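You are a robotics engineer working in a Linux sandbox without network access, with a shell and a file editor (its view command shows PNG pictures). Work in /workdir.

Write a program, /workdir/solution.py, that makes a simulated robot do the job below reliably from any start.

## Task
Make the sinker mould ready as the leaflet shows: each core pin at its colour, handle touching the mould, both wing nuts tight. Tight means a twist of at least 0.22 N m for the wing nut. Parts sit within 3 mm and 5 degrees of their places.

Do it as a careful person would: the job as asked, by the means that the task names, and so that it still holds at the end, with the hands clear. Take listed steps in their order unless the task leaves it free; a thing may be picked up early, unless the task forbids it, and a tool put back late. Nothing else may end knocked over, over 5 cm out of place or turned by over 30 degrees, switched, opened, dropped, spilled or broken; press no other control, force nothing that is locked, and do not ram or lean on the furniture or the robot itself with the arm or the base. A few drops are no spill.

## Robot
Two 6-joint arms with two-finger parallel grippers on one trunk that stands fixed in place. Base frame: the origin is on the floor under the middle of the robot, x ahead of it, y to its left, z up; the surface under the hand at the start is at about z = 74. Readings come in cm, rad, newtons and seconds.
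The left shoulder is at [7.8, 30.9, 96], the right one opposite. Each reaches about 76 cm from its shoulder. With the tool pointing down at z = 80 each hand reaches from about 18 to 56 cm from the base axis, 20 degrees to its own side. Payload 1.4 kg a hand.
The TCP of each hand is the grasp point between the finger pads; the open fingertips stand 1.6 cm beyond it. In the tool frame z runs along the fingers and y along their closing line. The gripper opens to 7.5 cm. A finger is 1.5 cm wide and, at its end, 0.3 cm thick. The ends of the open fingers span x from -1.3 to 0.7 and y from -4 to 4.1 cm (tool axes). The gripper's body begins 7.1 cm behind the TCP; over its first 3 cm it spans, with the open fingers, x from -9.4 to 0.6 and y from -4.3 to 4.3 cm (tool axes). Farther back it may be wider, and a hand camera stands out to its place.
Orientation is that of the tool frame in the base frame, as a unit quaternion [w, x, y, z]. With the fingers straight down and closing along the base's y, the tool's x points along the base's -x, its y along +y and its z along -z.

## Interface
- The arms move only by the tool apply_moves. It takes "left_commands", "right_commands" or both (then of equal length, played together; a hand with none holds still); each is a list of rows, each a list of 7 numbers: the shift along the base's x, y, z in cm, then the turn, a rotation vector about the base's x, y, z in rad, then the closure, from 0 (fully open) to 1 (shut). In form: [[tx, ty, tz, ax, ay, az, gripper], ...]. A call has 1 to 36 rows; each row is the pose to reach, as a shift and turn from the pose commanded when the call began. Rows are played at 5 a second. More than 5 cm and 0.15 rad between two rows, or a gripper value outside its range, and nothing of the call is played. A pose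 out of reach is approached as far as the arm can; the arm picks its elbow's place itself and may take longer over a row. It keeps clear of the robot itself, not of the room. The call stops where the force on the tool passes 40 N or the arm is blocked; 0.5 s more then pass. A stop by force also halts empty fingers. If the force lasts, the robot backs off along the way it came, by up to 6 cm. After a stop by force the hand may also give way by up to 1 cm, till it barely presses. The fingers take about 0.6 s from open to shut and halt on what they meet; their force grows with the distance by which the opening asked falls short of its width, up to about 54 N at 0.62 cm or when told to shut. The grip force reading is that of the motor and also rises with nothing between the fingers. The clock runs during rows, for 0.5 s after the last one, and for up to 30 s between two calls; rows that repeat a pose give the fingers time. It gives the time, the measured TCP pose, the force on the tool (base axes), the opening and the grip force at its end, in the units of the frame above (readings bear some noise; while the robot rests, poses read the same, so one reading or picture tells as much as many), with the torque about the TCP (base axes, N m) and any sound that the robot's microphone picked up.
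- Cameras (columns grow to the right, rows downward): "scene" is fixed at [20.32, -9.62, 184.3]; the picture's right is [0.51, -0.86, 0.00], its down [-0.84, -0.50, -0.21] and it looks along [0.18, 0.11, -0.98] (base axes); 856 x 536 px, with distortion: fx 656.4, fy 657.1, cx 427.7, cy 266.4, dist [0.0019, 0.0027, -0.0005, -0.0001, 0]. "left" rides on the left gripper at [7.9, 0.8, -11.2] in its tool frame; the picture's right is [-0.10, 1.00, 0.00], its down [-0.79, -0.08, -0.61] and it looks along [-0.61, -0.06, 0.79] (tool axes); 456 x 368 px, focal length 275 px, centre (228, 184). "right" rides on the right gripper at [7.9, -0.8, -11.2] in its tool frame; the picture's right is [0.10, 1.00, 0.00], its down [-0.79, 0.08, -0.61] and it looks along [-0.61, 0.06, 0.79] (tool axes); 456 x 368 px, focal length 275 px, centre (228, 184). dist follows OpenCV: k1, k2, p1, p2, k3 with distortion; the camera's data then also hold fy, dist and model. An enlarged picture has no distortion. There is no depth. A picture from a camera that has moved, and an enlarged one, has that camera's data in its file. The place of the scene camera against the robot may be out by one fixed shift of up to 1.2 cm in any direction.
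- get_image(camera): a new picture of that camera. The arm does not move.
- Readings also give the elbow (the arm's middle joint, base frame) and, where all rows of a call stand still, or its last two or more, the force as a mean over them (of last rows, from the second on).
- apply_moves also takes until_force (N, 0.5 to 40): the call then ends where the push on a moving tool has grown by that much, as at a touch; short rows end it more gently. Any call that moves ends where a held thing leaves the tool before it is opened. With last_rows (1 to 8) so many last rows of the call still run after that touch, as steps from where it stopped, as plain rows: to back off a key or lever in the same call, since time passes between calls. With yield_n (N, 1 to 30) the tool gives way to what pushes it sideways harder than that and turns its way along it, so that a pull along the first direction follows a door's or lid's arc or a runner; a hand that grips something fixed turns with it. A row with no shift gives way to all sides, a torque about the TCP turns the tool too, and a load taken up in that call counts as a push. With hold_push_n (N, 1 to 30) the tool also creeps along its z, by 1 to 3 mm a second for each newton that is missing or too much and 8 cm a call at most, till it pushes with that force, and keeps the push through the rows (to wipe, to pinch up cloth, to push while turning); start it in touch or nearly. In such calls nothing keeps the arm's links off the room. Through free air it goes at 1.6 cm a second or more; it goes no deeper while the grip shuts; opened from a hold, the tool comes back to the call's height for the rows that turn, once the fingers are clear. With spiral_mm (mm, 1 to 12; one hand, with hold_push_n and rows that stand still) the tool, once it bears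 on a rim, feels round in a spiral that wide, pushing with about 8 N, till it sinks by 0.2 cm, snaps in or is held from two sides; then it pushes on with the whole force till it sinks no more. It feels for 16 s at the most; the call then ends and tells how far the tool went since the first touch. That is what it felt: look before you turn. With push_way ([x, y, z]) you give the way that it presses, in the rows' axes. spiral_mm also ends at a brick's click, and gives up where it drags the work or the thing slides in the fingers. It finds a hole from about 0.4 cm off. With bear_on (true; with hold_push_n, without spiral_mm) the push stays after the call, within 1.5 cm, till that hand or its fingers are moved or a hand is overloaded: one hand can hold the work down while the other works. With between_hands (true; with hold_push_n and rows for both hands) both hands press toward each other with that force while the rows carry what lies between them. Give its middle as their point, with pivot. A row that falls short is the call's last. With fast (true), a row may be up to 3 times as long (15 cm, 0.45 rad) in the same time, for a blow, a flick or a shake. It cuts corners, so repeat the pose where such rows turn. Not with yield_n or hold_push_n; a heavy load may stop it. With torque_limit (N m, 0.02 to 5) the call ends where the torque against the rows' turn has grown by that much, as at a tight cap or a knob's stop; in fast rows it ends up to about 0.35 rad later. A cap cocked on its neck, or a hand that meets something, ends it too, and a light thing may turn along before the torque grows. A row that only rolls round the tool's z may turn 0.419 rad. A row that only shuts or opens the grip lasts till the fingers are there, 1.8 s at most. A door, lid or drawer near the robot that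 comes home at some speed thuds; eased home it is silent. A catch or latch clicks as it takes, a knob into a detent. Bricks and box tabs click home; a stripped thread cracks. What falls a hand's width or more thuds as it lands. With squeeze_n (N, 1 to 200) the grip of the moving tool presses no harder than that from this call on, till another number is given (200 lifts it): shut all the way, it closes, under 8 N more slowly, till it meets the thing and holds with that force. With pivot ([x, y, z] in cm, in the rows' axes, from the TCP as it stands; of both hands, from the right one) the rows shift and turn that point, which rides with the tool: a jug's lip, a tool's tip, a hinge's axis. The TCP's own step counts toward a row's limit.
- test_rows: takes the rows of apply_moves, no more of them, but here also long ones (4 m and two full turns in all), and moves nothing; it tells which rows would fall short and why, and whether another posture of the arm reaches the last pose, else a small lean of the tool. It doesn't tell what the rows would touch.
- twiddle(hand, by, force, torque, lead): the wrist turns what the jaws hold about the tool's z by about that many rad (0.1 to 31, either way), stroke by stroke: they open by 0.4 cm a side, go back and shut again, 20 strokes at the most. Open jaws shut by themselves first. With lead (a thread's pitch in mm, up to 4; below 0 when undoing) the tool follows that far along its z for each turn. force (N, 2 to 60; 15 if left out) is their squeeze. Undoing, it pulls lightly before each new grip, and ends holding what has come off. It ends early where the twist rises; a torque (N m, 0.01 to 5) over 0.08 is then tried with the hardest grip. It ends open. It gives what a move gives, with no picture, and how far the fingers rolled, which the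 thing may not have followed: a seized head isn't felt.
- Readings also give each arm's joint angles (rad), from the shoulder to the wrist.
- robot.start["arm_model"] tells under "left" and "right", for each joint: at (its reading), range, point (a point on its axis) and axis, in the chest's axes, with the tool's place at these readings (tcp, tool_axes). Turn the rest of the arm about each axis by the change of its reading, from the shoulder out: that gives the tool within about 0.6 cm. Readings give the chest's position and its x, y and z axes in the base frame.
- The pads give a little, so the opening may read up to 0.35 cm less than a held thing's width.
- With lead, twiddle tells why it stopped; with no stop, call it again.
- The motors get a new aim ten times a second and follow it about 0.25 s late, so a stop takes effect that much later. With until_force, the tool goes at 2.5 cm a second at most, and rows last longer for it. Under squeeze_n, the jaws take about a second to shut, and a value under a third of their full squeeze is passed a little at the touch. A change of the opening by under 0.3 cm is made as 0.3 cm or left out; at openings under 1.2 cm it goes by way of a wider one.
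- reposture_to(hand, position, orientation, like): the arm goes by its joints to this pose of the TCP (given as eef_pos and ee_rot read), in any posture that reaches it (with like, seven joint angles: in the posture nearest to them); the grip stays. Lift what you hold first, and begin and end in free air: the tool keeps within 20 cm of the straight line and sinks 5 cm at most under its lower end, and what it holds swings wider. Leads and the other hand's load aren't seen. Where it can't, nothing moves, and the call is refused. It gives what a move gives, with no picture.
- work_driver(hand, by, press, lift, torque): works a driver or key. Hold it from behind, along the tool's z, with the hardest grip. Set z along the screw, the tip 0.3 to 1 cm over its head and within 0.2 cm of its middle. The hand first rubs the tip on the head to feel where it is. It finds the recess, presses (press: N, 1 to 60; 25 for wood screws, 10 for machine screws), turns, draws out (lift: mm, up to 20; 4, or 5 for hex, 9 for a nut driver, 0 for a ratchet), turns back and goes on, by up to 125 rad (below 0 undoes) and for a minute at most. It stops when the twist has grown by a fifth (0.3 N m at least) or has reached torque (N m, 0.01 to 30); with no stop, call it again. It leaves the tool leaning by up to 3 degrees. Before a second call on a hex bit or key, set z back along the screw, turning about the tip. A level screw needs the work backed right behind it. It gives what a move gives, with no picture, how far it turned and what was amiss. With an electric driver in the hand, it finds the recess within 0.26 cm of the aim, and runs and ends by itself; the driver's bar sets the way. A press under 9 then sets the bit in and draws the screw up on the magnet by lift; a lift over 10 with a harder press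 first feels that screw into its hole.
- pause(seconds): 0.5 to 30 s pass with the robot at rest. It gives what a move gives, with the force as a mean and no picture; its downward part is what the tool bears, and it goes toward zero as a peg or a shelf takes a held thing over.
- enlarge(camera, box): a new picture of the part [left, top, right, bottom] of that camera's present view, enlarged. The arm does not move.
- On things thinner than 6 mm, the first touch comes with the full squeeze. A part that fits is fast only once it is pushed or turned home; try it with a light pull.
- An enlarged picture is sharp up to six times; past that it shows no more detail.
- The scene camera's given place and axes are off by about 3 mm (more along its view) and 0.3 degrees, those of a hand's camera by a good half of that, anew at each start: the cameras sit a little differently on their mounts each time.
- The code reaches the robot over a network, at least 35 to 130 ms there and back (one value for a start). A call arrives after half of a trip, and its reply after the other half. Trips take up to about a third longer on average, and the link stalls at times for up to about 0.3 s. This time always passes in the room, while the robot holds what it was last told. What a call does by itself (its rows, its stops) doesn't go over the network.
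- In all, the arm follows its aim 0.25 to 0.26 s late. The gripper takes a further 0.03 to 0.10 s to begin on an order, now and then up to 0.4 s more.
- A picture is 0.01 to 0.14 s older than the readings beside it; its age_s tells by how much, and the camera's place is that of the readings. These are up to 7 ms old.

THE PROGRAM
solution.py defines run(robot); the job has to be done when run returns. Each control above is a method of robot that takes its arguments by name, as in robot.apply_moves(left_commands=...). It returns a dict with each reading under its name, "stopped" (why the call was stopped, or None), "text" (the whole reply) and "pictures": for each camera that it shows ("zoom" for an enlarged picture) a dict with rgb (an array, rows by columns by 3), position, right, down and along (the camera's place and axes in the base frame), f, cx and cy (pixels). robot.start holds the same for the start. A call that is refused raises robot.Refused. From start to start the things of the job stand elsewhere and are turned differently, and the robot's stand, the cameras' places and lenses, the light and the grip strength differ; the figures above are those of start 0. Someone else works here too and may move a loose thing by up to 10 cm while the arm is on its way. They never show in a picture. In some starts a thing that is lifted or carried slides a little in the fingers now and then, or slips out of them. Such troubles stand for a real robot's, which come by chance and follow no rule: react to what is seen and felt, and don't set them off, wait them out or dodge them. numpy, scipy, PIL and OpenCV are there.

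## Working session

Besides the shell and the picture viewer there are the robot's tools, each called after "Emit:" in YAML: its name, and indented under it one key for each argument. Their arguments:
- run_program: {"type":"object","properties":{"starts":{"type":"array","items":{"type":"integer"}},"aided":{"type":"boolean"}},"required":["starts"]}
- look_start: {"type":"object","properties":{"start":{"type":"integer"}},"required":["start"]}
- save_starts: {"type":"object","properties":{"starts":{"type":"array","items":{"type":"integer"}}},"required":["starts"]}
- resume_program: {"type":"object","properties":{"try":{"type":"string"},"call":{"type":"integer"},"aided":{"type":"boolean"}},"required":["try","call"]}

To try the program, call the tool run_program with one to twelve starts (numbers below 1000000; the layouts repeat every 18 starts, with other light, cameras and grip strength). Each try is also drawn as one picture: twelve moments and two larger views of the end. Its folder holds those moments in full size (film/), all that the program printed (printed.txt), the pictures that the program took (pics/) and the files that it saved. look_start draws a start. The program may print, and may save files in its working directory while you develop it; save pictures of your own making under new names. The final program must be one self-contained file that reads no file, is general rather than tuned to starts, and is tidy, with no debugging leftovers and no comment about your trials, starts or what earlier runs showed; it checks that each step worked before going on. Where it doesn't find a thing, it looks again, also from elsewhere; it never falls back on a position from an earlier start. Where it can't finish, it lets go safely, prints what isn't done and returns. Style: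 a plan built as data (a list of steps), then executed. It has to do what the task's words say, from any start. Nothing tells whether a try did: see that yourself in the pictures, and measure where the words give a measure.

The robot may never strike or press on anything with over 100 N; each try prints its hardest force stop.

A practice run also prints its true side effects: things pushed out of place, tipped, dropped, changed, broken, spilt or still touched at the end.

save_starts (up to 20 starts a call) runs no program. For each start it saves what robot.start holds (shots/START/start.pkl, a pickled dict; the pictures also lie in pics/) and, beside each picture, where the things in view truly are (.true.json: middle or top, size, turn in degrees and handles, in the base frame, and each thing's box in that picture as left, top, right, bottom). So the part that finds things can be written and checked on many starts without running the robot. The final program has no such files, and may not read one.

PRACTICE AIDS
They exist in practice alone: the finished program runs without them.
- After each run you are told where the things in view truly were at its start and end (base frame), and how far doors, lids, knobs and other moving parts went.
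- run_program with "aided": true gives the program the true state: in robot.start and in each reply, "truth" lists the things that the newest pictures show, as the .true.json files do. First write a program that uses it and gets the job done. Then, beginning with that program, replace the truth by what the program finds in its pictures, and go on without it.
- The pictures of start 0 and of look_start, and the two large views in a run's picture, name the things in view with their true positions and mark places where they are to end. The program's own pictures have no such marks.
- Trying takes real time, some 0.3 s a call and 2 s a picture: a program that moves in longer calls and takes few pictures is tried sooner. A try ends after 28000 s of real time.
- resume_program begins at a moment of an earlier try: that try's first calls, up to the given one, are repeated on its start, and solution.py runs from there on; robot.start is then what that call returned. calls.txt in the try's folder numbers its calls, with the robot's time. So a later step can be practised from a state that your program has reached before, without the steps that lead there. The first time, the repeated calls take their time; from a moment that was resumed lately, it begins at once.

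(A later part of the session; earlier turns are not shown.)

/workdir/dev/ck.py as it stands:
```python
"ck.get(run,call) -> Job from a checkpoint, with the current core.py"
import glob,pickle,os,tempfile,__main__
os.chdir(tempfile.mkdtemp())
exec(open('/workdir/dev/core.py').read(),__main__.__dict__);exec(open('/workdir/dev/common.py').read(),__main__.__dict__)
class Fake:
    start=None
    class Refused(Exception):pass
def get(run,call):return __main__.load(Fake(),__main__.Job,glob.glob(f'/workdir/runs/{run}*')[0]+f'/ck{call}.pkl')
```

```bash
cd /workdir/dev; cat p80_work.py
```

```text
# ---------------------------------------------------------------- looking at the bench

SURVEY = ((44, 20, 99, -15, 15), (44, 40, 99, 10, 15), (36, 42, 98, 15, 3), (37, 16, 98, -25, 3))
LOOK_AGAIN = ((50, 30, 97, 0, 22), (44, 8, 95, -35, 20), (38, 50, 97, 35, 10), (28, 28, 95, 0, 0), (28, 8, 93, -45, 0))
PARK = (27, 48, 97, 30, 5)
TRAVEL = 87.0


class OutOfSight(Trouble):
    """No camera can be brought to look at a place."""


class Bench:
    """The arms, and what is known of the things before them."""

    def __init__(self, robot):
        self.robot, self.belief = robot, Belief()
        self.arms = {hand: Arm(robot, self.belief, hand) for hand in SIDE}
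        self.mould = Fixture(self.belief, 'mould', MOULD, TABLE + BLOCK)
        self.pin_board = Fixture(self.belief, 'pin board', PIN_BOARD, TABLE)
        self.clamp_board = Fixture(self.belief, 'clamp board', CLAMP_BOARD, TABLE)
        self.fixtures = (self.mould, self.pin_board, self.clamp_board)
        self.parts, self.active, self.holding, self.held = [], None, None, None
        self.last_seen, self.origins, self.leaflet = vec(45, 0, TABLE), {}, flat(85, 0, TABLE, -math.pi / 2)

    def things(self, but=None):
        """(shape, frame) of all that is known, bar one thing and what is in the hand."""
        known = [f for f in self.fixtures if f.found] + [p for p in self.parts if p is not self.holding]
        return [(thing.shape, thing.T) for thing in known if thing is not but]

    def obstacles(self, but=None):
        return self.things(but) + [(LEAFLET, self.leaflet)]

    def in_view(self, arm, but=None):
        """All that may hide a thing from the arm's camera."""
        carried_along = [(self.holding.shape, arm.tool() @ self.held)] if self.holding not in (None, but) else []
        return [arm.gripper()] + carried_along + self.things(but)

    def first_solid(self, points, but=None):
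        """The first of the points that lies in the table or in one of the large things."""
        inside = [shape.distances(T, points) <= 0 for shape, T in self.things(but) if shape.radius > 10]
        return points[np.any(inside + [points[:, 2] <= TABLE], axis=0).argmax()]

    def floor_under(self, point, but=None):
        """The height of the surface that bears a part at a point."""
        for board, nests in ((self.pin_board, HOLDERS), (self.clamp_board, np.subtract(WASHER_PEGS, WASHER_THICK / 2 * EZ))):
            for nest in apply(board.T, nests):
                if board.found and norm((nest - point)[:2]) < 0.7:
                    return nest[2]
        column = np.outer(np.arange(TABLE + 4.625, TABLE - 0.1, -0.05), EZ) + point * (1, 1, 0)
        return float(np.median([self.first_solid(column + 0.6 * S[:3, 0], but)[2] for S in SPINS[::5]])) + 0.025

    def nearest_fixture(self, point):
        return min((f for f in self.fixtures if f.found), key=lambda f: norm(f.T[:3, 3] - point))

    # Getting about.

    def raised(self, arm, T):
        """T at travelling height, drawn in toward the shoulder as far as it has to be. A heavy thing is kept low and near."""
        heavy, inward = arm.payload > HEAVY, (shoulder(arm.hand) - T[:3, 3]) * (1, 1, 0)
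        T = shifted(T, max(0.0, TRAVEL - 2 * heavy - T[2, 3]) * EZ)
        for d in np.array([0, 0.7, 1.5, 2.5, 4]) + heavy * np.clip(norm(inward) - 48, 0, 5):
            if strain(arm, shifted(T, d * unit(inward))) < math.inf:
                return shifted(T, d * unit(inward))
        return T

    def park(self, arm):
        arm.swing_to(self.raised(arm, arm.tool()), posed(arm.hand, *PARK))
        if self.active is arm:
            self.active = None

    def travel(self, arm, T):
        """Brings the arm to T over everything, once the other arm is out of the way."""
        if self.active not in (None, arm):
            self.park(self.active)
        if self.active is None:
            arm.resync()  # A stop of either arm resets the commanded poses of both.
        self.active = arm
        start = arm.tool()
        way = gap(T, start)
        near = norm(way[:2]) < 1.5 and norm(way[3:]) < 0.2
        via = [self.raised(arm, end) for end in (start, T) if end[2, 3] < TRAVEL - (3 if arm.payload > HEAVY else 0.5) and not near]
        arm.swing_to(*via, T)

    def vantage(self, arm, point, distance, bearing=0.0):
        """A tool frame from which the camera has a clear view of a point, turned by about bearing degrees."""
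        to = point - shoulder(arm.hand)
        options = []
        for turn, lean, far in itertools.product((0, 20, -20), (0, 10, 20, 30, 40), (0, 3, 7, 12)):
            R = rot(EZ * (math.atan2(to[1], to[0]) + rad(bearing + turn))) @ rot(-EY * rad(lean)) @ DOWN
            T = frame(point - R @ (arm.eye()[:3, 3] + (distance + far) * vec(-0.35, 0, 0.94)), R)
            if T[2, 3] > TABLE + 9.5:
                options.append((strain(arm, T) + far / 4 + abs(turn) / 20, len(options), T))
        for cost, _, T in sorted(options, key=lambda option: option[:2]):
            if cost < math.inf and clearance(T, arm.width, self.obstacles()) > 1:
                return cost, T
        return math.inf, None

    def go_and_see(self, point, distance, bearing=0.0, arm=None):
        """Takes a picture of a point with the arm that does it best, and returns that arm."""
        options = [(*self.vantage(a, point, distance, bearing), a) for a in ([arm] if arm else self.arms.values())]
        cost, T, arm = min(options, key=lambda option: option[0] + (option[2] is not self.active))
        if cost == math.inf:
            raise OutOfSight('no view of %s' % np.round(point))
        self.travel(arm, T)
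        self.look(arm)
        return arm

    # Fixtures.

    def look(self, arm, close=None):
        """Takes a picture, and corrects the belief by the fixtures in it. Tells which of them it saw.

        close is a point and a size for an enlarged picture as well."""
        views = [arm.picture()] + ([arm.zoom(*close)] if close else [])
        arm.views, seen = views, []
        for fixture in sorted(self.fixtures, key=lambda f: norm(f.T[:3, 3] - arm.tool()[:3, 3])):
            if fixture.found and (not seen or arm.tool()[2, 3] > TRAVEL):
                fitted = fixture.measure(arm, views, self.in_view(arm, fixture))
                if fitted:
                    fixture.accept(arm, fitted)
                    seen.append(fixture)
        return seen

    def overview(self, arm):
        """The arm's last picture, with a mask of what the hand hides."""
        view = arm.wide.moved(arm.camera())
        return view, cv2.dilate(silhouette(view, *arm.gripper()), np.ones((7, 7)))

    def survey(self, arm, poses):
        """Overviews from above."""
        pictures = []
        for pose in poses:
            self.travel(arm, posed(arm.hand, *pose))
            self.look(arm)
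            arm.check_mount(arm.wide)
            pictures.append(self.overview(arm))
        return pictures

    def sweeps(self, near):
        """Sets of overviews, taken as they are asked for: first round a point, then of the whole bench."""
        with contextlib.suppress(OutOfSight):
            yield [self.overview(self.go_and_see(near, 32, bearing)) for bearing in (30, -30)]
        for poses in (SURVEY, LOOK_AGAIN):
            for arm in sorted(self.arms.values(), key=lambda a: -SIDE[a.hand] * near[1]):
                yield self.survey(arm, poses)

    def locate(self, fixture, arm, pictures):
        """Finds a fixture in the pictures and makes sure of it from nearer by."""
        taken = [f.T for f in self.fixtures if f.found and f is not fixture]

        def free(x, y):
            return functools.reduce(np.logical_and, [np.hypot(x - T[0, 3], y - T[1, 3]) > 18 for T in taken], x > 32)

        guesses = [sketch_search(view, hidden, fixture.sketch, fixture.z, free) for view, hidden in pictures]
        for _, guess in sorted(guesses, key=lambda g: -g[0])[:3]:
            fixture.found = False
            T = self.vantage(arm, guess[:3, 3], 36)[1]
            if T is None:
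                continue
            self.travel(arm, T)
            view = arm.picture()
            guess = sketch_search(*self.overview(arm), fixture.sketch, fixture.z, free)[1]
            fits = []
            for turn in (0, 4, -4, 8, -8):
                fixture.forget(guess @ flat(0, 0, 0, rad(turn)))
                fits.append(fixture.measure(arm, [view], self.in_view(arm, fixture)))
            fitted = max(filter(None, fits), key=lambda f: f.quality * math.sqrt(f.count), default=None)
            if fitted and fitted.count > 90:
                fixture.forget(fitted.T)
                fixture.accept(arm, fitted)
                return True
        return False

    def find(self, arm, *fixtures):
        """Searches for fixtures with this arm, and with the other and from other sides if need be."""
        for poses in (SURVEY, LOOK_AGAIN):
            for seeker in sorted(self.arms.values(), key=lambda a: a is not arm):
                pictures = self.survey(seeker, poses)
                for fixture in fixtures:
                    if not fixture.found and self.locate(fixture, seeker, pictures):
                        self.calibrate(seeker, fixture)
                if all(fixture.found for fixture in fixtures):
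                    return
        raise Trouble('the %s could not be found' % next(f.name for f in fixtures if not f.found))

    def calibrate(self, arm, fixture):
        """Looks at a fixture from several sides."""
        for x, distance, bearing in ((0, 30, 40), (6, 19, 0), (0, 26, -40), (-6, 19, 10)):
            with contextlib.suppress(OutOfSight):
                self.go_and_see(apply(fixture.T, (x, 0, 0)), distance, bearing, arm)

    def find_leaflet(self):
        """Finds the leaflet that stands behind the mould, so that the hands keep off it."""
        self.leaflet = self.mould.T @ frame((0, 15, -BLOCK))
        for bearing in (0, 25, -25):
            arm = self.go_and_see(apply(self.mould.T, (0, 9, 0)), 40, bearing)
            view, hidden = self.overview(arm)
            T = sketch_search(view, hidden, SKETCHES['leaflet'], TABLE, lambda x, y: (x > self.mould.T[0, 3]) & (abs(y) < 40))[1]
            seen = sight(view, self.in_view(arm), LEAFLET, T, spread_of((1.5, 1.5, 0.2), (0.3, 0.3, 4)), 1.5)
            if seen.quality > 0.6 and seen.count > 50:
                self.leaflet = seen.T
                return

    def check_fixtures(self, fixtures):
        """Searches anew for those of the fixtures that do not show where they were."""
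        for fixture in fixtures:
            looks = (self.go_and_see(apply(fixture.T, -2.5 * EY), *view) for view in ((32, 0), (36, 30), (36, -30)))
            if not any(fixture.measure(arm, arm.views, self.in_view(arm, fixture)) for arm in looks):
                last, fixture.found = fixture.T, False
                try:
                    self.find(self.active, fixture)
                except Trouble:
                    fixture.forget(last, vec(2, 2, rad(8)))
                    fixture.found = True
                    raise

    def top_is_off(self):
        """From now on all of the clamp board shows."""
        self.clamp_board.shape, self.clamp_board.sketch = BARE_BOARD, SKETCHES['bare board']

    # Loose parts.

    def add_part(self, name, T, spread):
        self.parts.append(Part(name, self.nearest_fixture(T[:3, 3]), T, spread))
        return self.parts[-1]

    def settled(self, part, seen):
        """The sighting, put right by the surface that the part rests on if it lies in a pose of rest."""
        T, floor = seen.T, self.floor_under(apply(seen.T, part.shape.solids[0].middle), part)
        for rest in part.kind.rests:
            tip = righting(part.kind, rest, T)
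            miss = vec(floor + rest[2, 3] - T[2, 3], tip[0], tip[1])
            S = seen.spread[2:5, 2:5] + np.diag([0.12, rad(2), rad(2)]) ** 2
            if miss @ np.linalg.solve(S, miss) < 12:
                gain = seen.spread[:, 2:5] @ np.linalg.inv(S)
                return seen._replace(T=nudge(T, gain @ miss), spread=seen.spread - gain @ seen.spread[2:5])
        return seen

    def close_up(self, arm, part):
        view = arm.zoom(part.middle(), CLOSE_UPS[part.name]) if part.shape.radius < 10 else arm.wide.moved(arm.camera())
        return view, self.in_view(arm, part)

    def observe(self, arm, part, reach=0.7):
        """Corrects a part's pose from where the arm last looked. Tells whether the part is there."""
        view, others = self.close_up(arm, part)
        spread = part.spread + part.anchor.doubt(arm, part.middle())
        seen = sight(view, others, part.shape, part.T, spread, reach)
        if seen.quality < 0.75:
            wider = sight(view, others, part.shape, part.T, spread + spread_of(0.4, 2), reach + 0.7)
            seen = wider if wider.quality > seen.quality + 0.12 else seen
        if seen.count < 20 or (seen.quality < 0.55 and outlined(view, part.shape, seen.T, others) < 0.65):
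            return False
        part.put(part.anchor, *self.settled(part, seen)[:2])
        return True

    def decoys(self, view, look):
        """A mask of where known things show that may pass for a part with this look."""
        known = [(LEAFLET, self.leaflet), (LABELS, self.mould.T)] + [(STRIPE, part.T) for part in self.parts if part.name == 'top']
        known = known[:1 if look is ANY else None] + [(part.shape, part.T) for part in self.parts if part.kind.look is look]
        width = 2 * round(0.45 * view.f / (view.camera[2, 3] - TABLE)) + 1
        return cv2.dilate(np.max([silhouette(view, shape, T) for shape, T in known], axis=0), np.ones((width, width)))

    def has_room(self, shape, T):
        """Whether a part can lie so, for the table, the other parts and what of the mould may pass for it."""
        core = shape.solids[0]
        others = [(part.shape, part.T) for part in self.parts] + [(MOULD if shape is TOP else LABELS, self.mould.T)]
        room = min(other.distances(at, apply(T, core.middle[None]))[0] for other, at in others)
        return room > -0.5 * core.distance(core.middle) and apply(T, shape.points)[:, 2].min() > TABLE - 1

    def leads(self, pictures, name, near):
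        """Points of surfaces over which a part of this name may show, bar known things; the most promising first."""
        found, look = [], KINDS[name].look
        for view, hidden in pictures:
            hidden = hidden | self.decoys(view, look)
            if name == 'top':
                sketched = sketch_search(view, hidden | silhouette(view, MOULD, self.mould.T), SKETCHES['top'], TABLE, lambda x, y: x > 20, 90)
                guesses = [sketched] + [(0.8, T) for T in stripes(view, hidden, TABLE + 1)]
                marks = [(score, view.project(T[:3, 3] + TOP_THICK * EZ)) for score, T in guesses]
            else:
                marks = rings(view, hidden) if name == 'washer' else spots(view, hidden, look)
            for strength, pixel in marks:
                ray = view.on_level(pixel, TABLE + 0.8) - view.camera[:3, 3]
                point = self.first_solid(view.camera[:3, 3] - 0.8 * EZ + np.outer(np.linspace(0.5, 1.01, 120), ray))
                if 20 < point[0] < 82 and abs(point[1]) < 72:
                    found.append((strength / (1 + norm((point - near)[:2]) / 30), point))
        points = [part.middle() for part in self.parts if part.kind.look is look]
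        known = len(points)
        for _, point in sorted(found, key=lambda f: -f[0]):
            if all(norm((point - other)[:2]) > (2 if i < known else 3) for i, other in enumerate(points)):
                points.append(point)
        return points[known:]

    def guesses(self, arm, point, names):
        """A view round a point of a surface, and the likeliest (name, pose) of a part that lies there."""
        if names == ['top']:
            view, hidden = self.overview(arm)
            T = sketch_search(view, hidden, SKETCHES['top'], point[2], lambda x, y: np.hypot(x - point[0], y - point[1]) < 10, 90)[1]
            tips = [frame((0, -2.8, 0.9), rot(EX * rad(angle))) @ frame((0, 2.8, -0.9)) for angle in (0, 22, -22)]
            poses = [T @ flat(x, 0, 0, turn) @ tip for x in (0, 3, -3) for turn in (0, math.pi) for tip in tips[:2]]
            poses += [T @ tip for z in (0.5, 3, 5.5) for T in stripes(view, hidden, TABLE + z) for tip in tips if norm((T[:3, 3] - point)[:2]) < 13]
            return view, [('top', T) for T in poses]
        view = arm.zoom(point + 0.8 * EZ, max(CLOSE_UPS[name] for name in names) + 2)
        look = KINDS[names[0]].look
        hidden = self.decoys(view, look)
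        ranked = [(score, name, T) for name in names
                  for score, T in match(view, hidden, KINDS[name].shape, look, likely_poses(KINDS[name], point), 2.2)[:8]]
        return view, [(name, T) for _, name, T in sorted(ranked, key=lambda r: -r[0])]

    def recognise(self, point, names):
        """Looks at a place from two sides, and gives the part of one of these names that lies there, or None."""
        arm, views, guesses, large = None, [], [], names == ['top']
        for bearing in (28, -28):
            if guesses and not large:
                point = apply(guesses[0][1], KINDS[guesses[0][0]].shape.solids[0].middle)
            point = vec(*point[:2], self.floor_under(point))
            arm = self.go_and_see(point, 34 if large else 18, bearing, arm)
            view, likely = self.guesses(arm, point, names)
            guesses += [(name, T, len(views)) for name, T in likely]
            views.append((view, self.in_view(arm)))
        best, found = 0.0, None
        for name, T, first in guesses:
            shape, seen, fits = KINDS[name].shape, Sighting(T, spread_of((1.0, 1.0, 1.0 if large else 0.5), 15), 0, 0), []
            for turn, reach in enumerate((1.3 if large else 0.2, 1.3, 1.0, 1.0)):
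                seen = sight(*views[(first + turn) % 2], shape, seen.T, seen.spread + spread_of(0.15, 0.5), reach)
                fits.append(seen)
            score, count = fits[2].quality * fits[3].quality, fits[2].count + fits[3].count
            likely = score > 0.5 and count > 400 if large else score > 0.3
            if likely and score * math.sqrt(count) > best and self.has_room(shape, seen.T):
                best, found = score * math.sqrt(count), (name, seen)
        if found is None:
            return None
        part = self.add_part(found[0], found[1].T, found[1].spread)
        part.put(part.anchor, *self.settled(part, found[1])[:2])
        return part

    def loose(self, name):
        return [part for part in self.parts if part.name == name and not part.home]

    def missing(self, name):
        return STOCK[name] - sum(part.name == name for part in self.parts)

    def hunt(self, name, near, count):
        """Searches the bench, beginning near a point, for so many more parts of this name."""
        look, left = KINDS[name].look, self.missing(name) - count
        for pictures in self.sweeps(near) if count else ():
            for point in self.leads(pictures, name, near)[:4]:
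                if all(norm((point - p.middle())[:2]) > 2 for p in self.parts if p.kind.look is look):
                    with contextlib.suppress(OutOfSight):
                        self.recognise(point, [other for other in KINDS if KINDS[other].look is look and self.missing(other)])
                if self.missing(name) <= left:
                    return

    def refind(self, part):
        """Forgets a part's pose, and looks for it afresh: where it was, then all round."""
        self.parts.remove(part)
        self.last_seen = part.middle()
        with contextlib.suppress(OutOfSight):
            if self.recognise(self.last_seen, [part.name]):
                return
        self.hunt(part.name, self.last_seen, 1)

    def expect(self, arm, name, T, spread):
        """The part, if it shows where it is kept."""
        part = self.add_part(name, T, spread)
        if not self.observe(arm, part):
            self.parts.remove(part)

    def stock_pins(self):
        board = self.pin_board
        for slots in (SLOTS[:3], SLOTS[3:]):
            arm = self.go_and_see(board.T[:3, :3] @ vec(slots[1][0, 3], -2, 2) + board.T[:3, 3], 24, arm=self.arms['left'])
            for slot in slots:
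                handle = apply(board.T @ slot, np.outer(np.linspace(-2.5, -0.6, 9), EZ))
                colour = paint_at(arm.wide.moved(arm.camera()), handle)
                if colour:
                    self.expect(arm, colour + ' pin', board.T @ slot, spread_of((0.1, 0.3, 0.1), 2, board.T))
        arm = self.go_and_see(apply(board.T, (0, 6, 2)), 22, arm=self.arms['left'])
        for at in HOLDERS:
            self.expect(arm, 'dowel', board.T @ frame(at + 1.4 * EZ), spread_of((0.08, 0.08, 0.03), 2))

    def stock_clamps(self):
        board = self.clamp_board
        arm = self.go_and_see(apply(board.T, (-3, 1, 2)), 30, arm=self.arms['right'])
        self.expect(arm, 'top', board.T @ TOP_REST, spread_of((0.4, 0.4, 0.1), (0.5, 0.5, 2)))
        if self.missing('top'):
            self.top_is_off()
        for at in WASHER_PEGS:
            self.expect(arm, 'washer', board.T @ frame(at), spread_of(0.1, 1))

    def read_labels(self):
        """The colour of each groove's label."""
        for bearing in (0, 25, -25):
            arm = self.go_and_see(apply(self.mould.T, (0, -5, -2)), 26, bearing)
            face = np.array([(x, y, 0) for x in np.linspace(-1.1, 1.1, 9) for y in (-0.55, -0.3, 0, 0.3)])
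            colours = [paint_at(arm.wide.moved(arm.camera()), apply(self.mould.T, label_place(i) + face), 0.05) for i in range(6)]
            if all(colours.count(colour) == STOCK[colour + ' pin'] for colour in TINTS):
                return colours
        raise Trouble('the labels could not be read')

    def take_stock(self):
        """Finds the fixtures and the parts, and gives the labels' colours."""
        left, right = self.arms['left'], self.arms['right']
        self.parts = []
        for arm in (left, right):
            arm.resync()
            self.park(arm)
        self.find(right, self.mould, self.clamp_board)
        self.find_leaflet()
        colours = self.read_labels()
        self.stock_clamps()
        self.find(left, self.pin_board)
        self.calibrate(left, self.mould)
        self.origins = {fixture.name: fixture.T for fixture in self.fixtures}
        self.stock_pins()
        for name, kind in KINDS.items():
            self.hunt(name, (self.pin_board if kind.name in ('dowel', 'pin') else self.clamp_board).T[:3, 3], self.missing(name))
        return colours
```

```bash
cd /workdir/dev; cat p70_parts.py
```

```text
# ---------------------------------------------------------------- loose parts and how to hold them

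FLIP = frame(R=rot(EX * math.pi))
SPINS = [frame(R=rot(EZ * a)) for a in np.radians(np.arange(0, 360, 15))]
HUB, TIPS = 1.66, 4.12
PAINTS = {'red': vec(1, -1.5, 0.5, 0, 0), 'yellow': BRASS, 'blue': vec(-1, 0, 1, 0, 0)}

# A pinch: the point between the pads and the closing direction in the part's frame, the width there,
# the depths to which the fingertips may pass that point, and a cost.
Pinch = namedtuple('Pinch', 'point closing width depths cost')
# A kind of part. alike are the turns that leave it the same. rests are its poses on a level surface, the one in
# which it is fitted first; it finds its way to them from as far off as sway (degrees). leans are other poses.
# It is fitted with one of its pinches; the makeshifts only serve to bring it to the table.
Kind = namedtuple('Kind', 'name shape look mass alike rests sway pinches makeshifts leans', defaults=[[], []])


def all_round(point, width, depths):
    return [Pinch(vec(*point), S[:3, 1], width, depths, 0) for S in SPINS]


def resting(shape, tilt, roll=0.0):
    """The shape's pose on a level surface at z = 0, tipped about its x axis and rolled about its z (degrees)."""
    R = rot(EX * rad(tilt)) @ rot(EZ * rad(roll))
    return frame((0, 0, -(shape.points @ R[2]).min()), R)


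def top_pinches():
    pinches = []
    for slant in np.radians([0, 8, -8, 14, -14, 19, -19, 24, -24, 29, -29, 34, -34]):
        c, s = math.cos(slant), abs(math.sin(slant))
        depth = abs(2.8 * s - 0.7 * c) + 0.5 if slant else 0.55
        cost = 0.6 + 3 * abs(abs(slant) - rad(14)) if slant else 0
        pinches += across((0, 0, 0.7), rot(EX * slant)[:, 1], 5.6 * c + 1.4 * s, (depth,), cost)
    return pinches


def across(point, closing, width, depths, cost):
    """A pinch, with the hand either way round."""
    return [Pinch(vec(*point), way * closing, width, depths, cost) for way in (-1, 1)]


def nut_kind():
    hub = [pinch for a in (0, 12, -12, 24, -24) for pinch in across((0, 0, 0.65), rot(EZ * rad(a))[:, 1], HUB, (0.55,), abs(a) / 60)]
    tips = [pinch for a in (0, 8, -8) for pinch in across((0, 0, 1.27), rot(EZ * rad(a))[:, 0], TIPS, (0.9, 0.65, 0.42), 1 + abs(a) / 10)]
    wings = [pinch for x in (-1.75, 1.75) for pinch in across((x, 0, 1.4), EY, 0.32, (0.6,), 3)]
    faces = [pinch for y in (-0.62, 0.62) for pinch in across((0, y, 0.54), EZ, 1.08, (0.38, 0.17), 3)]
    rests = [resting(NUT, *turns) for turns in ((0, 0), (90, 0), (90, 20), (90, -20), (128, 0))]
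    leans = [resting(NUT, tilt, roll) for tilt in (22, 45, 68, 110, 150, 180) for roll in range(0, 180, 30)]
    return Kind('nut', NUT, BRASS, 0.02, SPINS[::12], rests, 28, hub, tips + wings + faces, leans)


SPOOL = SPINS + [FLIP @ spin for spin in SPINS]
KINDS = {
    'dowel': Kind('dowel', DOWEL, BRASS, 0.02, SPOOL, [resting(DOWEL, 0), resting(DOWEL, 90)], 8,
                  all_round((0, 0, 0.85), 1.0, (0.7, 0.42)) + all_round((0, 0, -0.85), 1.0, (0.7, 0.42)), across((0, 0, 0), EZ, 2.8, (0.42,), 3)),
    'washer': Kind('washer', WASHER, ANY, 0.01, SPOOL, [resting(WASHER, 0)], 20, all_round((0, 0, 0), 2.2, (0.6, 0.42, 0.2))),
    'nut': nut_kind(),
    'top': Kind('top', TOP, GREY, 0.54, SPINS[:1], [resting(TOP, 0)], 0, top_pinches()),
    **{colour + ' pin': Kind('pin', shape, PAINTS[colour], 0.01, SPINS, [resting(shape, 93)], 4, all_round((0, 0, -1.35), 1.44, (0.65, 0.45)),
                             [pinch._replace(cost=3) for pinch in all_round((0, 0, 1.2), 2 * SHAFTS[colour], (0.45,))])
       for colour, shape in PINS.items()}}

# The spans of close-ups. That of the washer is wide enough for the two edges of its chamfer to merge.
CLOSE_UPS = {name: 10 if name == 'washer' else 2 * kind.shape.radius + 2.5 for name, kind in KINDS.items()}
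STOCK = {name: 1 if name == 'top' else 2 for name in KINDS}


class Part:
    """A loose thing. Its pose is kept against a fixture's, so that it follows corrections of that."""

    def __init__(self, name, anchor, T, spread):
        self.name, self.kind, self.shape, self.home = name, KINDS[name], KINDS[name].shape, False
        self.put(anchor, T, spread)

    def put(self, anchor, T, spread):
        self.anchor, self.local, self.spread = anchor, inv(anchor.T) @ T, spread

    @property
    def T(self):
        return self.anchor.T @ self.local

    def middle(self):
        return apply(self.T, self.shape.solids[0].middle)


Sighting = namedtuple('Sighting', 'T spread quality count')


def sight(view, others, shape, T, spread, reach=0.0):
    """Fits a part in a view, looking for it up to reach cm to the side."""
    start = None
    if reach:
        pixels = reach * view.f / norm(T[:3, 3] - view.camera[:3, 3])
        start = slide(view, shape, T, pixels, others, max(1.0, pixels / 16))[0]
    fitted = fit([view], shape, T, spread, others, (10, 6, 4, 3, 3), start, 0.4 if shape.radius < 10 else 0.05)
    return Sighting(fitted.T, np.linalg.inv(np.linalg.inv(spread) + fitted.information), fitted.quality, fitted.count)


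def righting(kind, rest, T):
    """The least turn that tips a part from its pose T into a pose of rest."""
    ups = np.array([T[:3, :3] @ alike[:3, :3] @ rest[2, :3] for alike in kind.alike])
    return rotvec(turn_between(ups[ups[:, 2].argmax()], EZ))


def standing(shape, R, spot):
    """The shape, turned so, with its lowest point at the height of a spot and its middle over it."""
    return frame(spot - np.r_[R[:2, :3] @ shape.solids[0].middle, (shape.points @ R[2, :3]).min()], R)


def at_rest(kind, rest, T, spot):
    """The pose in which a part comes to rest at a spot from its pose T."""
    return standing(kind.shape, rot(righting(kind, rest, T)) @ T[:3, :3], spot)


def likely_poses(kind, at):
    """Poses in which a part may lie with its middle over a point of a level surface."""
    return [standing(kind.shape, spin @ rest, at) for rest in kind.rests + kind.leans
            for spin in SPINS[:1 if abs(rest[2, 2]) > 0.99 and kind.alike is SPOOL else None]]


def tool_for(point, closing, lean, depth):
    """The tool frame that holds a point between the pads, leaning about the closing direction.

    The lowest corner of the fingertips passes the point by depth."""
    down = unit(closing * closing[2] - EZ)
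    z = rot(-closing * lean) @ down
    s, c = abs(math.sin(lean)), math.cos(lean)
    x = max(0.0, FINGER_FRONT - depth / (s + c)) * min(1.0, abs(lean) / rad(20))
    in_tool = vec(math.copysign(x, lean), 0, FINGER[0, 0] - (depth - (FINGER_FRONT - x) * s) / c)
    R = np.array([np.cross(closing, z), closing, z]).T
    return frame(point - R @ in_tool, R)


def way_out(T):
    """The steepest way up that leads along the fingers' faces."""
    return unit(EZ - T[:3, 1] * T[2, 1])


def strain(arm, T):
    """How awkward a tool frame is for the arm; infinite where it can't take it."""
    q = inverse(arm.hand, T)[0]
    if q[2] < rad(-62):
        return math.inf
    q = q - arm.error()
    if (q < LOWEST + 0.05).any() or (q > HIGHEST - 0.02).any() or q[2] < rad(-55):
        return math.inf
    return (max(0, -25 - deg(q[2])) / 17) ** 2 + (tilt_of(T @ FLIP) / rad(35)) ** 2 + (q[5] / rad(110)) ** 4 + (q[4] / rad(50)) ** 2


def clearance(T, width, things, floor=TABLE):
    """The least distance of the hand from the table and from (shape, frame) pairs."""
    skin = gripper_skin(round(width, 1))
    P = apply(T, skin[:, :3])
    least = P[:, 2] - floor
    low = P[:, 2] < TABLE + 9
    for shape, at in things:
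        if norm(at[:3, 3] - T[:3, 3]) < shape.radius + 16:
            least[low] = np.minimum(least[low], shape.distances(at, P[low]))
    return float((least - skin[:, 3]).min())


def crowding(T, width, things, spare):
    """The cost of the hand's nearness to things, and the opening to use: the widest that has as much room."""
    options = []
    for extra in spare:
        opening = min(width + extra, JAWS)
        room = clearance(T, opening, things)
        options.append((math.inf if room < -0.04 else 3 * max(0.0, 0.4 - room) + 0.4 * (spare[0] - extra), opening))
        if room > 0.4:
            break
    return min(options)


Move = namedtuple('Move', 'cost arm pick width opening goal release')
HOVER = 3.5


def placings(arm, held, goals, width, things):
    """The best of the (frame, cost) goals for a part held so (its frame in the tool's): cost, goal, opening to let go."""
    ranked = []
    for i, (goal, cost) in enumerate(goals):
        T = goal @ inv(held)
        cost += strain(arm, T) + max(0.0, deg(tilt_of(T @ FLIP)) - 38) / 3 if T[2, 2] < -0.55 else math.inf
        if cost < math.inf and strain(arm, shifted(T, 0.6 * HOVER * EZ)) < math.inf:
            ranked.append((cost, i, T))
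    best = (math.inf, None, None)
    for cost, i, T in sorted(ranked, key=lambda r: r[:2]):
        if cost >= best[0]:
            break
        crowd, opening = crowding(T, width, things, (1.4, 0.8))
        middle = goals[i][0][:3, 3]
        sightline = middle + np.outer(np.arange(2, 6, 0.4), unit(apply(T, arm.eye()[:3, 3]) - middle))
        crowd += 2 * max(0.0, 0.6 - min(shape.distances(at, sightline).min() for shape, at in things))
        if cost + crowd < best[0]:
            best = (cost + crowd, goals[i][0], opening)
    return best


def blindness(arm, held):
    """The cost of holding the top so that it hides the mould's front from the hand's camera."""
    _, y, z = apply(inv(held), arm.eye()[:3, 3])
    return 15 * max(0.0, (y + 2.8) / (z - TOP_THICK) - 0.3)


def best_move(arms, kind, pose, goals, things, bound=math.inf, firm=False):
    """The cheapest way for one of the arms to take a part from its pose to a goal.

    goals gives the (frame, cost) pairs for a way of holding the part."""
    picks = []
    for pinch in kind.pinches + kind.makeshifts * (not firm):
        closing = pose[:3, :3] @ pinch.closing
        if abs(closing[2]) > 0.65:
            continue
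        for lean in np.radians([-42, -35, -25, -12, 0, 8, 16, 24, 30, 36, 42, 46]):
            for rank, depth in enumerate(pinch.depths):
                T = tool_for(apply(pose, pinch.point), closing, lean, depth)
                for arm in arms:
                    cost = strain(arm, T) + pinch.cost + 0.5 * rank
                    cost += 5 * sum(norm(way[:3]) < 2 and norm(way[3:]) < 0.15 for way in (gap(T, failed) for failed in arm.failed))
                    if cost < bound and T[2, 2] < -0.6:
                        picks.append((cost, len(picks), arm, T, pinch))
    best, known = None, {}
    for cost, _, arm, T, pinch in sorted(picks, key=lambda p: p[:2]):
        if cost >= bound:
            break
        held = inv(T) @ pose
        key = (arm.hand, pinch.width, *np.round(held[:3, :3] if kind.name == 'top' else held[:3, 2], 2).ravel(), *np.round(held[:3, 3], 1))
        if key not in known:
            known[key] = placings(arm, held, goals(held), pinch.width, things), held
        cost += known[key][0][0] + (blindness(arm, held) if firm and kind.name == 'top' else 0)
        if cost >= bound or strain(arm, shifted(T, HOVER * way_out(T))) == math.inf:
            continue
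        if clearance(T, pinch.width + 0.2, [(kind.shape, pose)], 0) < -0.02:
            continue
        crowd, opening = crowding(T, pinch.width, things, (2.4, 1.7, 1.1, 0.7))
        if cost + crowd < bound:
            (_, goal, release), like = known[key]
            bound = cost + crowd
            best = Move(bound, arm, T, pinch.width, opening, goal @ inv(like) @ held, release)
    return best


def set_downs(kind, rest, spot, seat, held):
    """The (frame, cost) goals from which a part that is held so comes to a rest at a spot, the liker its seat the better."""
    tip, goals = righting(kind, rest, DOWN @ held[:3, :3]), []
    for sway in {min(norm(tip), rad(kind.sway) * share) for share in (0, 0.5, 1)}:
        R = rot(tip - unit(tip) * sway) @ DOWN @ held[:3, :3]
        for spin in SPINS:
            pose = standing(kind.shape, spin[:3, :3] @ R, spot)
            axis = 0 if kind.name == 'top' else 2
            askew = 1 - pose[:3, axis] @ seat[:3, axis] if kind.name in ('top', 'pin') else 0
            goals.append((pose, 4 * askew + 1.2 * (sway / rad(kind.sway + 1)) ** 2))
    return goals


Route = namedtuple('Route', 'cost move stop')
STOP = 4.0


def best_route(arms, kind, pose, seats, spots, things, stops, bound=math.inf):
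    """The cheapest way to one of the (frame, cost) seats with up to so many stops on the table: its cost and first move,
    and the pose in which the part lies after that if it is a stop."""
    move = best_move(arms, kind, pose, lambda held: seats, things, bound, firm=True)
    best = move and Route(move.cost, move, None)
    for spot in spots if 0 < stops <= len(kind.rests) else []:
        bound, rest = best.cost if best else bound, kind.rests[stops - 1]
        move = best_move(arms, kind, pose, functools.partial(set_downs, kind, rest, spot, seats[0][0]), things, bound - STOP - 1)
        if move:
            stop = at_rest(kind, rest, move.goal, spot)
            onward = best_route(arms, kind, stop, seats, spots, things, stops - 1, bound - STOP - move.cost)
            best = Route(move.cost + STOP + onward.cost, move, stop) if onward else best
    return best
```

```bash
cd /workdir/dev; cat p90_hands.py; cat t36.py t38.py
```

```text
# ---------------------------------------------------------------- picking up and putting down

SLIP = spread_of((0.3, 0.03, 0.3), (1.5, 9, 3))
PRESS = 12.0


class Astray(Trouble):
    """A part does not lie as it was thought to."""


class Hands(Bench):
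    """Moves parts about."""

    def __init__(self, robot):
        super().__init__(robot)
        self.span, self.wobble = 0.0, None

    def free_spots(self, part):
        """Up to three places on the table with room for the part and the fingers: in the middle and to each side."""
        grid = np.array([(x, y, TABLE) for x in range(28, 44, 2) for y in range(-36, 37, 3)], float)
        room = min(part.shape.radius + 3.5, 9)
        for shape, T in self.obstacles(part):
            grid = grid[shape.distances(T, grid + 0.5 * EZ, room) >= room]
        return [min(grid, key=lambda spot: norm(spot[:2] - (32, y))) for y in (0, 18, -18) if len(grid)]

    def plan_route(self, name, seats):
        """The loose part of this name that is easiest to bring to one of the seats, and its route."""
        arms, best = list(self.arms.values()), (None, None)
        for stops in (0, 1, 2):
            for part in self.loose(name) if best[1] is None or (stops == 1 and best[1].cost > STOP + 2) else []:
                bound = best[1].cost if best[1] else math.inf
                route = best_route(arms, part.kind, part.T, seats, self.free_spots(part), self.obstacles(part), stops, bound)
                best = (part, route) if route else best
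        if best[1] is None:
            raise Trouble('neither arm can bring the %s to its place' % name)
        return best

    def fetch(self, name, seats):
        """Takes up a part of this name so that it can be brought to one of the seats, and gives that move.

        On the way the part may be put on the table, to be stood up or left to the other arm."""
        for _ in range(4):
            if not self.loose(name):
                self.hunt(name, self.last_seen, 1)
            if not self.loose(name):
                raise Trouble('a %s could not be found' % name)
            part, route = self.plan_route(name, seats)
            self.pick(part, route.move)
            if route.stop is None:
                return route.move
            self.set_down(route.move.arm, route.move.goal, route.move.release, route.stop)
        raise Trouble('the %s does not lie as it should' % name)

    def grasp(self, part, move):
        """Shuts the fingers on the part as the move says."""
        arm, held = move.arm, inv(move.pick) @ part.T
        out = way_out(move.pick)
        clear = (apply(part.T, part.shape.points) @ out).max() - (apply(move.pick, arm.gripper()[0].points) @ out).min() + 0.4
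        arm.closure = 1 - move.opening / JAWS
        arm.failed.append(move.pick)
        self.travel(arm, shifted(move.pick, max(HOVER, clear + 1) * out))
        for height, across, along in ((clear, 0.1, 0.3), (0.35, 0.25, 0.2), (0, 0.1, 0.1)):
            self.look(arm)
            if not self.observe(arm, part, 0.9 if height == clear else 0.3):
                raise Astray('the %s is not where it was' % part.name)
            target = part.T @ inv(held)
            if clearance(target, move.opening, self.obstacles(part)) < -0.25:
                raise Trouble('there is no room for the fingers at the %s' % part.name)
            if height:
                arm.line_to(shifted(target, height * out), 0.8)
            arm.settle(shifted(target, height * out), EZ, across, along, 2.5)
        for height in (0.1, 0.2):  # Fingertips that drag on something come again from above.
            if norm(apply(target, EZ) - apply(arm.tool(), EZ)) > 0.25 + height:
                arm.line_to(shifted(target, 0.7 * out), 0.5, free=False)
                arm.settle(shifted(target, height * out), EZ, 0.1, 0.1, 2.5)
        if norm(apply(target, EZ) - apply(arm.tool(), EZ)) > 0.6:
            raise Trouble('the fingers cannot get to the %s' % part.name)
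        arm.grip(0)
        if not -0.45 < arm.width - move.width < 0.25:
            width = arm.width
            self.let_go(arm, move.opening)
            raise Astray('the fingers closed to %.1f cm on the %s' % (width, part.name))
        arm.failed.pop()
        self.holding, self.held, self.span = part, self.gripped(inv(arm.tool()) @ part.T, held), move.width
        self.wobble = spread_of((0.08, 0.03, 0.08), (1, 3, 2))

    def pick(self, part, move):
        arm = move.arm
        try:
            self.grasp(part, move)
        except Astray:
            self.refind(part)
            raise
        if part.name == 'top':
            self.top_is_off()
        arm.payload = part.kind.mass
        arm.line_to(shifted(arm.tool(), HOVER * EZ), 0.7, free=False)
        self.look(arm)
        self.check_hold(arm)

    @staticmethod
    def gripped(before, planned):
        """Where the closing fingers bring a part: it keeps its place along their faces."""
        miss = gap(before, planned)
        return nudge(planned, miss * (1, 0, 1, 0, 1, 0))

    def check_hold(self, arm):
        """Measures how the part sits in the hand."""
        part, tool = self.holding, arm.tool()
        part.put(part.anchor, tool @ self.held, part.spread)
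        if arm.width < 0.4 * self.span:
            raise Trouble('the %s has left the fingers' % part.name)
        view, others = self.close_up(arm, part)[0].moved(arm.eye()), [(shape, inv(tool) @ T) for shape, T in self.in_view(arm, part)]
        firm = sight(view, others, part.shape, self.held, self.wobble + spread_of(0.01, 0.2))
        slid = sight(view, others, part.shape, self.held, self.wobble + SLIP, 0.8)
        seen = slid if slid.quality > firm.quality + 0.08 else firm
        if seen.quality < 0.25:
            raise Trouble('the %s has shifted in the fingers' % part.name)
        sightline = unit(apply(self.held, part.shape.solids[0].middle) - arm.eye()[:3, 3])
        if seen is firm and part.shape.radius < 3:  # The size of a small part tells its distance worse than the grasp did.
            seen = seen._replace(T=shifted(seen.T, sightline * (sightline @ gap(self.held, seen.T)[:3])))
        self.held, self.wobble = seen.T, seen.spread

    def let_go(self, arm, opening):
        """Opens the fingers and draws them off."""
        if self.holding:
            T = arm.tool() @ self.held
            self.holding.put(self.nearest_fixture(T[:3, 3]), T, spread_of(0.25, 6))
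        self.holding, arm.payload = None, 0.0
        arm.aim_here()
        arm.grip(opening)
        arm.line_to(shifted(arm.tool(), HOVER * way_out(arm.tool())), 0.8, free=False)
        arm.resync()

    def set_down(self, arm, goal, opening, stop):
        """Puts the part on the table at a goal frame, and sees whether it comes to lie at the stop."""
        part = self.holding
        self.travel(arm, shifted(goal @ inv(self.held), 2 * EZ))
        self.look(arm)
        self.check_hold(arm)
        target = shifted(goal @ inv(self.held), 0.2 * EZ)
        arm.line_to(shifted(target, 0.2 * EZ), 0.5)
        arm.settle(target, self.held[:3, 3], 0.4, 0.15, 2)
        arm.feel(1.5)
        stop = shifted(stop, ((arm.tool() @ self.held)[:3, 3] - goal[:3, 3]) * (1, 1, 0))
        self.let_go(arm, opening + 0.8)
        part.put(part.anchor, stop, spread_of((0.5, 0.5, 0.1), (3, 3, 12)))
        self.look(arm)
        if not self.observe(arm, part, 1.2):
            self.refind(part)

    def put_aside(self, arm):
        """Gets rid of the part in the hand, on a free piece of the table."""
        part, kind = self.holding, self.holding.kind
        for rest in kind.rests:
            for spot in sorted(self.free_spots(part), key=lambda spot: norm(spot - shoulder(arm.hand))):
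                goals = set_downs(kind, rest, spot, arm.tool() @ self.held, self.held)
                _, goal, opening = placings(arm, self.held, goals, self.span, self.obstacles())
                if goal is not None:
                    return self.set_down(arm, goal, opening, at_rest(kind, rest, goal, spot))
        goal = standing(part.shape, DOWN @ self.held[:3, :3], self.free_spots(part)[0])
        self.set_down(arm, goal, self.span + 1.4, goal)

    def comes_up(self, arm):
        """Lifts the part in the hand, unless it is on a seat or a stud. If it is caught, the hand goes back. Tells whether it came."""
        start, (x, y, z) = arm.tool(), self.placed(arm)[:3, 3]
        axes = [vec(0, 0, 0)] if self.holding.name == 'top' else STUDS.values()
        if self.holding.home or (z < STUD_TOP - 0.2 and any(norm(axis[:2] - (x, y)) < 0.4 for axis in axes)):
            return False
        arm.line_to(shifted(start, HOVER * EZ), 0.5, free=False)
        if arm.tool()[2, 3] > start[2, 3] + 1:
            return True
        arm.line_to(start, 0.5, free=False)
        return False

    def free_hand(self, arm, patience):
        """Empties the hand: on the table while there is patience and the part comes along, else where it is."""
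        if self.holding and arm.width > 0.4 * self.span and patience and self.comes_up(arm):
            arm.resync()
            self.put_aside(arm)
        else:
            self.let_go(arm, max(arm.width + 1.4 * (arm.closure == 1), (1 - arm.closure) * JAWS))

    def recover(self):
        """Brings the hand clear and empty after trouble, and finds the part that it held."""
        part = self.holding
        for patience in (2, 1, 0) if self.active else ():
            with contextlib.suppress(Trouble):
                self.free_hand(self.active, patience)
                break
        if part in self.parts and not part.home:
            with contextlib.suppress(Trouble):
                self.refind(part)

    # Work at the mould. Frames and points are in the mould's frame here.

    def placed(self, arm):
        """The held part's frame."""
        return inv(self.mould.T) @ arm.tool() @ self.held

    def watch(self, arm, point):
        """Measures the mould round one of its points, and the part in the hand. Tells whether the mould showed."""
        seen = self.look(arm, (apply(self.mould.T, point), 9))
        self.check_hold(arm)
        return self.mould in seen

    def align(self, arm, goal, point, height, across, turn):
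        """Brings the part so high over its goal that lowering the shoulder will land it there.

        point is the point at which that counts most; across (cm) and turn (degrees) are the tolerances."""
        pulses = blind = 0
        for _ in range(5):
            blind = 0 if self.watch(arm, point) else blind + 1
            if blind > 2:
                raise Trouble('the mould is not where it was')
            tip = apply(self.held @ inv(goal), point)
            way = arm.descent(tip)
            target = shifted(self.mould.T @ goal @ inv(self.held), way * height / way[2])
            miss = gap(target, arm.tool())
            if norm(miss[:3]) > 1.1 or miss[2] > 0.5 * height or pulses == 8:
                arm.line_to(shifted(target, 0.4 * EZ), 0.6, free=miss[2] < 0)
            pulses = arm.settle(target, tip, across, 0.16, turn, way)
            if norm(miss[:3]) < 0.4 and not pulses:
                return

    def touched(self, arm, point, sunk):
        """The part has come down on a surface that it seems to be so far under: it must be nearer to the camera."""
        sightline = unit(apply(inv(arm.tool()) @ self.mould.T, point) - arm.eye()[:3, 3])
        rise = -(arm.tool()[:3, :3] @ sightline)[2]
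        self.held = shifted(self.held, sightline * float(np.clip(-sunk * rise / (rise ** 2 + 0.01), -0.5, 0.5)))

    def lower(self, arm, top, bottom):
        """Lets the part come down to a height at which it may touch, and wiggles it on toward a lower one."""
        for force in (2, 3, 4):
            arm.feel(force)
            if self.placed(arm)[2, 3] < top + 0.15:
                break
        start = self.placed(arm)
        for _ in range(4):
            before = self.placed(arm)
            if before[2, 3] < bottom or norm(gap(before, start)[:2]) > 0.35:
                return
            arm.feel(2, 2.5)
            if before[2, 3] - self.placed(arm)[2, 3] < 0.1:
                return

    def engage(self, arm, entry, point, depth, approach):
        """Lowers the part from its entry pose into a hole or over a stud, by depth or more."""
        for attempt in range(10):
            aside = 0.07 * (attempt > 2) * vec(math.cos(2.4 * attempt), math.sin(2.4 * attempt), 0)
            self.align(arm, shifted(entry, aside), point + aside, *approach)
            with contextlib.suppress(Stopped):
                self.lower(arm, entry[2, 3], entry[2, 3] - depth)
            self.watch(arm, point)
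            miss = apply(self.placed(arm) @ inv(entry), point) - point
            sunk = entry[2, 3] - self.placed(arm)[2, 3]
            if sunk > depth - 0.15 and norm(miss[:2]) < 0.45:
                return
            if norm(miss[:2]) < 0.45:
                self.touched(arm, point, sunk)
            else:
                arm.line_to(shifted(arm.tool(), (max(sunk, 0) + 0.8) * EZ), 0.6, free=False)
        raise Trouble('the %s would not go on' % self.holding.name)

    def sink(self, arm, goal):
        """Lowers the top on its studs till it is at its goal or goes no farther, bearing it rearward past the pins' handles."""
        for _ in range(8):
            left = self.placed(arm)[2, 3] - goal[2, 3]
            if left < 0.15:
                return
            arm.line_to(self.mould.T @ shifted(goal, vec(0, 0.5, max(0.0, left - 0.7))) @ inv(self.held), 0.2, free=False)
            if self.placed(arm)[2, 3] - goal[2, 3] > left - 0.15:
                arm.push(self.mould.T[:3, :3] @ vec(0, 4, -1))
                arm.feel(3, 2)
                if self.placed(arm)[2, 3] - goal[2, 3] > left - 0.15:
                    return

    def press(self, point):
        """Presses down on a point of the top with the shut fingertips; at the front also rearward, off the pins' handles."""
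        at = apply(self.mould.T, point)
        options = [(arm, tool_for(at, spin[:3, 1], rad(lean), 0)) for arm in self.arms.values() for spin in SPINS for lean in range(0, 47, 9)]
        cost, arm, T = min(((strain(arm, T) + (arm is not self.active) + abs(inverse(arm.hand, T)[0][5]), arm, T) for arm, T in options
                            if clearance(shifted(T, 0.6 * EZ), 0, self.obstacles()) > 0.3), key=lambda option: option[0])
        if cost == math.inf:
            raise Trouble('neither arm can press there')
        arm.closure = 1.0
        self.travel(arm, shifted(T, 2.5 * EZ))
        self.look(arm)
        arm.line_to(shifted(T, apply(self.mould.T, point) - at + 0.5 * EZ), 0.5)
        with contextlib.suppress(Stopped):
            arm.feel(PRESS / 3)
            arm.push(self.mould.T[:3, :3] @ vec(0, max(0.0, -2.5 * point[1]), -PRESS))
            arm.rock(self.mould.T[:3, 0] * PRESS / 2)
        arm.aim_here()
        arm.line_to(shifted(arm.tool(), HOVER * EZ), 0.8, free=False)
        arm.resync()
        return arm
"routes for all loose parts at checkpoints: t36.py core run..."
import sys,time,builtins,re,glob,os,tempfile,pickle,__main__ as M
os.chdir(tempfile.mkdtemp());exec(open('/workdir/dev/'+sys.argv[1]).read());exec(open('/workdir/dev/common.py').read())
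class Fake:
    start=None
def show(run,call,names):
    B=load(Fake(),Job,f'/workdir/runs/{run}/ck{call}.pkl');B.plan=make_plan(B.colours)
    for name in names:
        for p in B.loose(name):
          for step in [s for s in B.plan if s.part==name and s.title not in B.done and s.method is not Job.tighten][:2]:
            rises=ENTRIES[name].releases if name in ENTRIES else [0.];alike=SPINS if name=='nut' else KINDS[name].alike
            seats=[(B.mould.T@shifted(step.seat,r*EZ)@t,r-rises[0]) for r in rises for t in alike]
            B.loose=lambda n:[p];t=time.time()
            try:
                _,r=B.plan_route(name,seats);m=r.move;G=m.goal@inv(p.T)@m.pick;sg=lambda T:deg(tilt_of(T@FLIP))*(1 if T[2,0]<0 else -1)
                out=f'{r.cost:.1f} {m.arm.hand[0]} w{m.width:.1f} o{m.opening:.1f} lean{sg(m.pick):.0f}>{sg(G):.0f} {"stop" if r.stop is not None else ""}'
            except Trouble:out='none'
            del B.loose
            builtins.print(run,call,name,p.middle().round(1),round(deg(tilt_of(p.T))),step.title[:5],'|',out,flush=True)
for run in sys.argv[2:]:
    if ',' in run:run,call,name=run.split(',');show(run,int(call),[name]);continue
    L=open(f'/workdir/runs/{run}/log.txt').read()
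    for title,names in(('left dowel in',['dowel']),(r'\w+ pin in groove 1',['red pin','blue pin','yellow pin']),('top on',['top']),('left washer',['washer']),('left nut on',['nut'])):
        show(run,int(re.search(r'\[(\d+) \d+s\] CHECKPOINT before '+title,L)[1]),names)
"routes for loose parts at a checkpoint"
import ck,sys,time,builtins
from __main__ import *
import __main__ as M
def show(run,call,name):
    B=ck.get(run,call);B.plan=M.make_plan(B.colours)
    print('mould',B.mould.T[:2,3],'pb',B.pin_board.T[:2,3],'cb',B.clamp_board.T[:2,3])
    for p in B.loose(name):
        step=[s for s in B.plan if s.part==name and s.title not in B.done][0]
        rises=M.ENTRIES[name].releases if name in M.ENTRIES else [0.];alike=M.SPINS if name=='nut' else M.KINDS[name].alike
        seats=[(B.mould.T@M.shifted(step.seat,r*M.EZ)@t,r-rises[0]) for r in rises for t in alike]
        print(name,p.middle(),'z axis',p.T[:3,2],'spots',B.free_spots(p))
        print(' room',[round(float(s.distances(T,M.apply(p.T,p.shape.points)).min()),2) for s,T in B.obstacles(p)])
        for stops in (0,1,2):
            t=time.time();r=M.best_route(list(B.arms.values()),p.kind,p.T,seats,B.free_spots(p),B.obstacles(p),stops)
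            print(' ',stops,r and (round(r.cost,1),M.mv(r.move),None if r.stop is None else (r.stop[:3,3],r.stop[:3,2])),round(time.time()-t))
        for spot in B.free_spots(p):
          for rest in p.kind.rests:
            m=M.best_move(list(B.arms.values()),p.kind,p.T,M.functools.partial(M.set_downs,p.kind,rest,spot,seats[0][0]),B.obstacles(p))
            print('   to',spot,M.mv(m),m and m.goal[:3,2])
show(sys.argv[1],int(sys.argv[2]),sys.argv[3])
```

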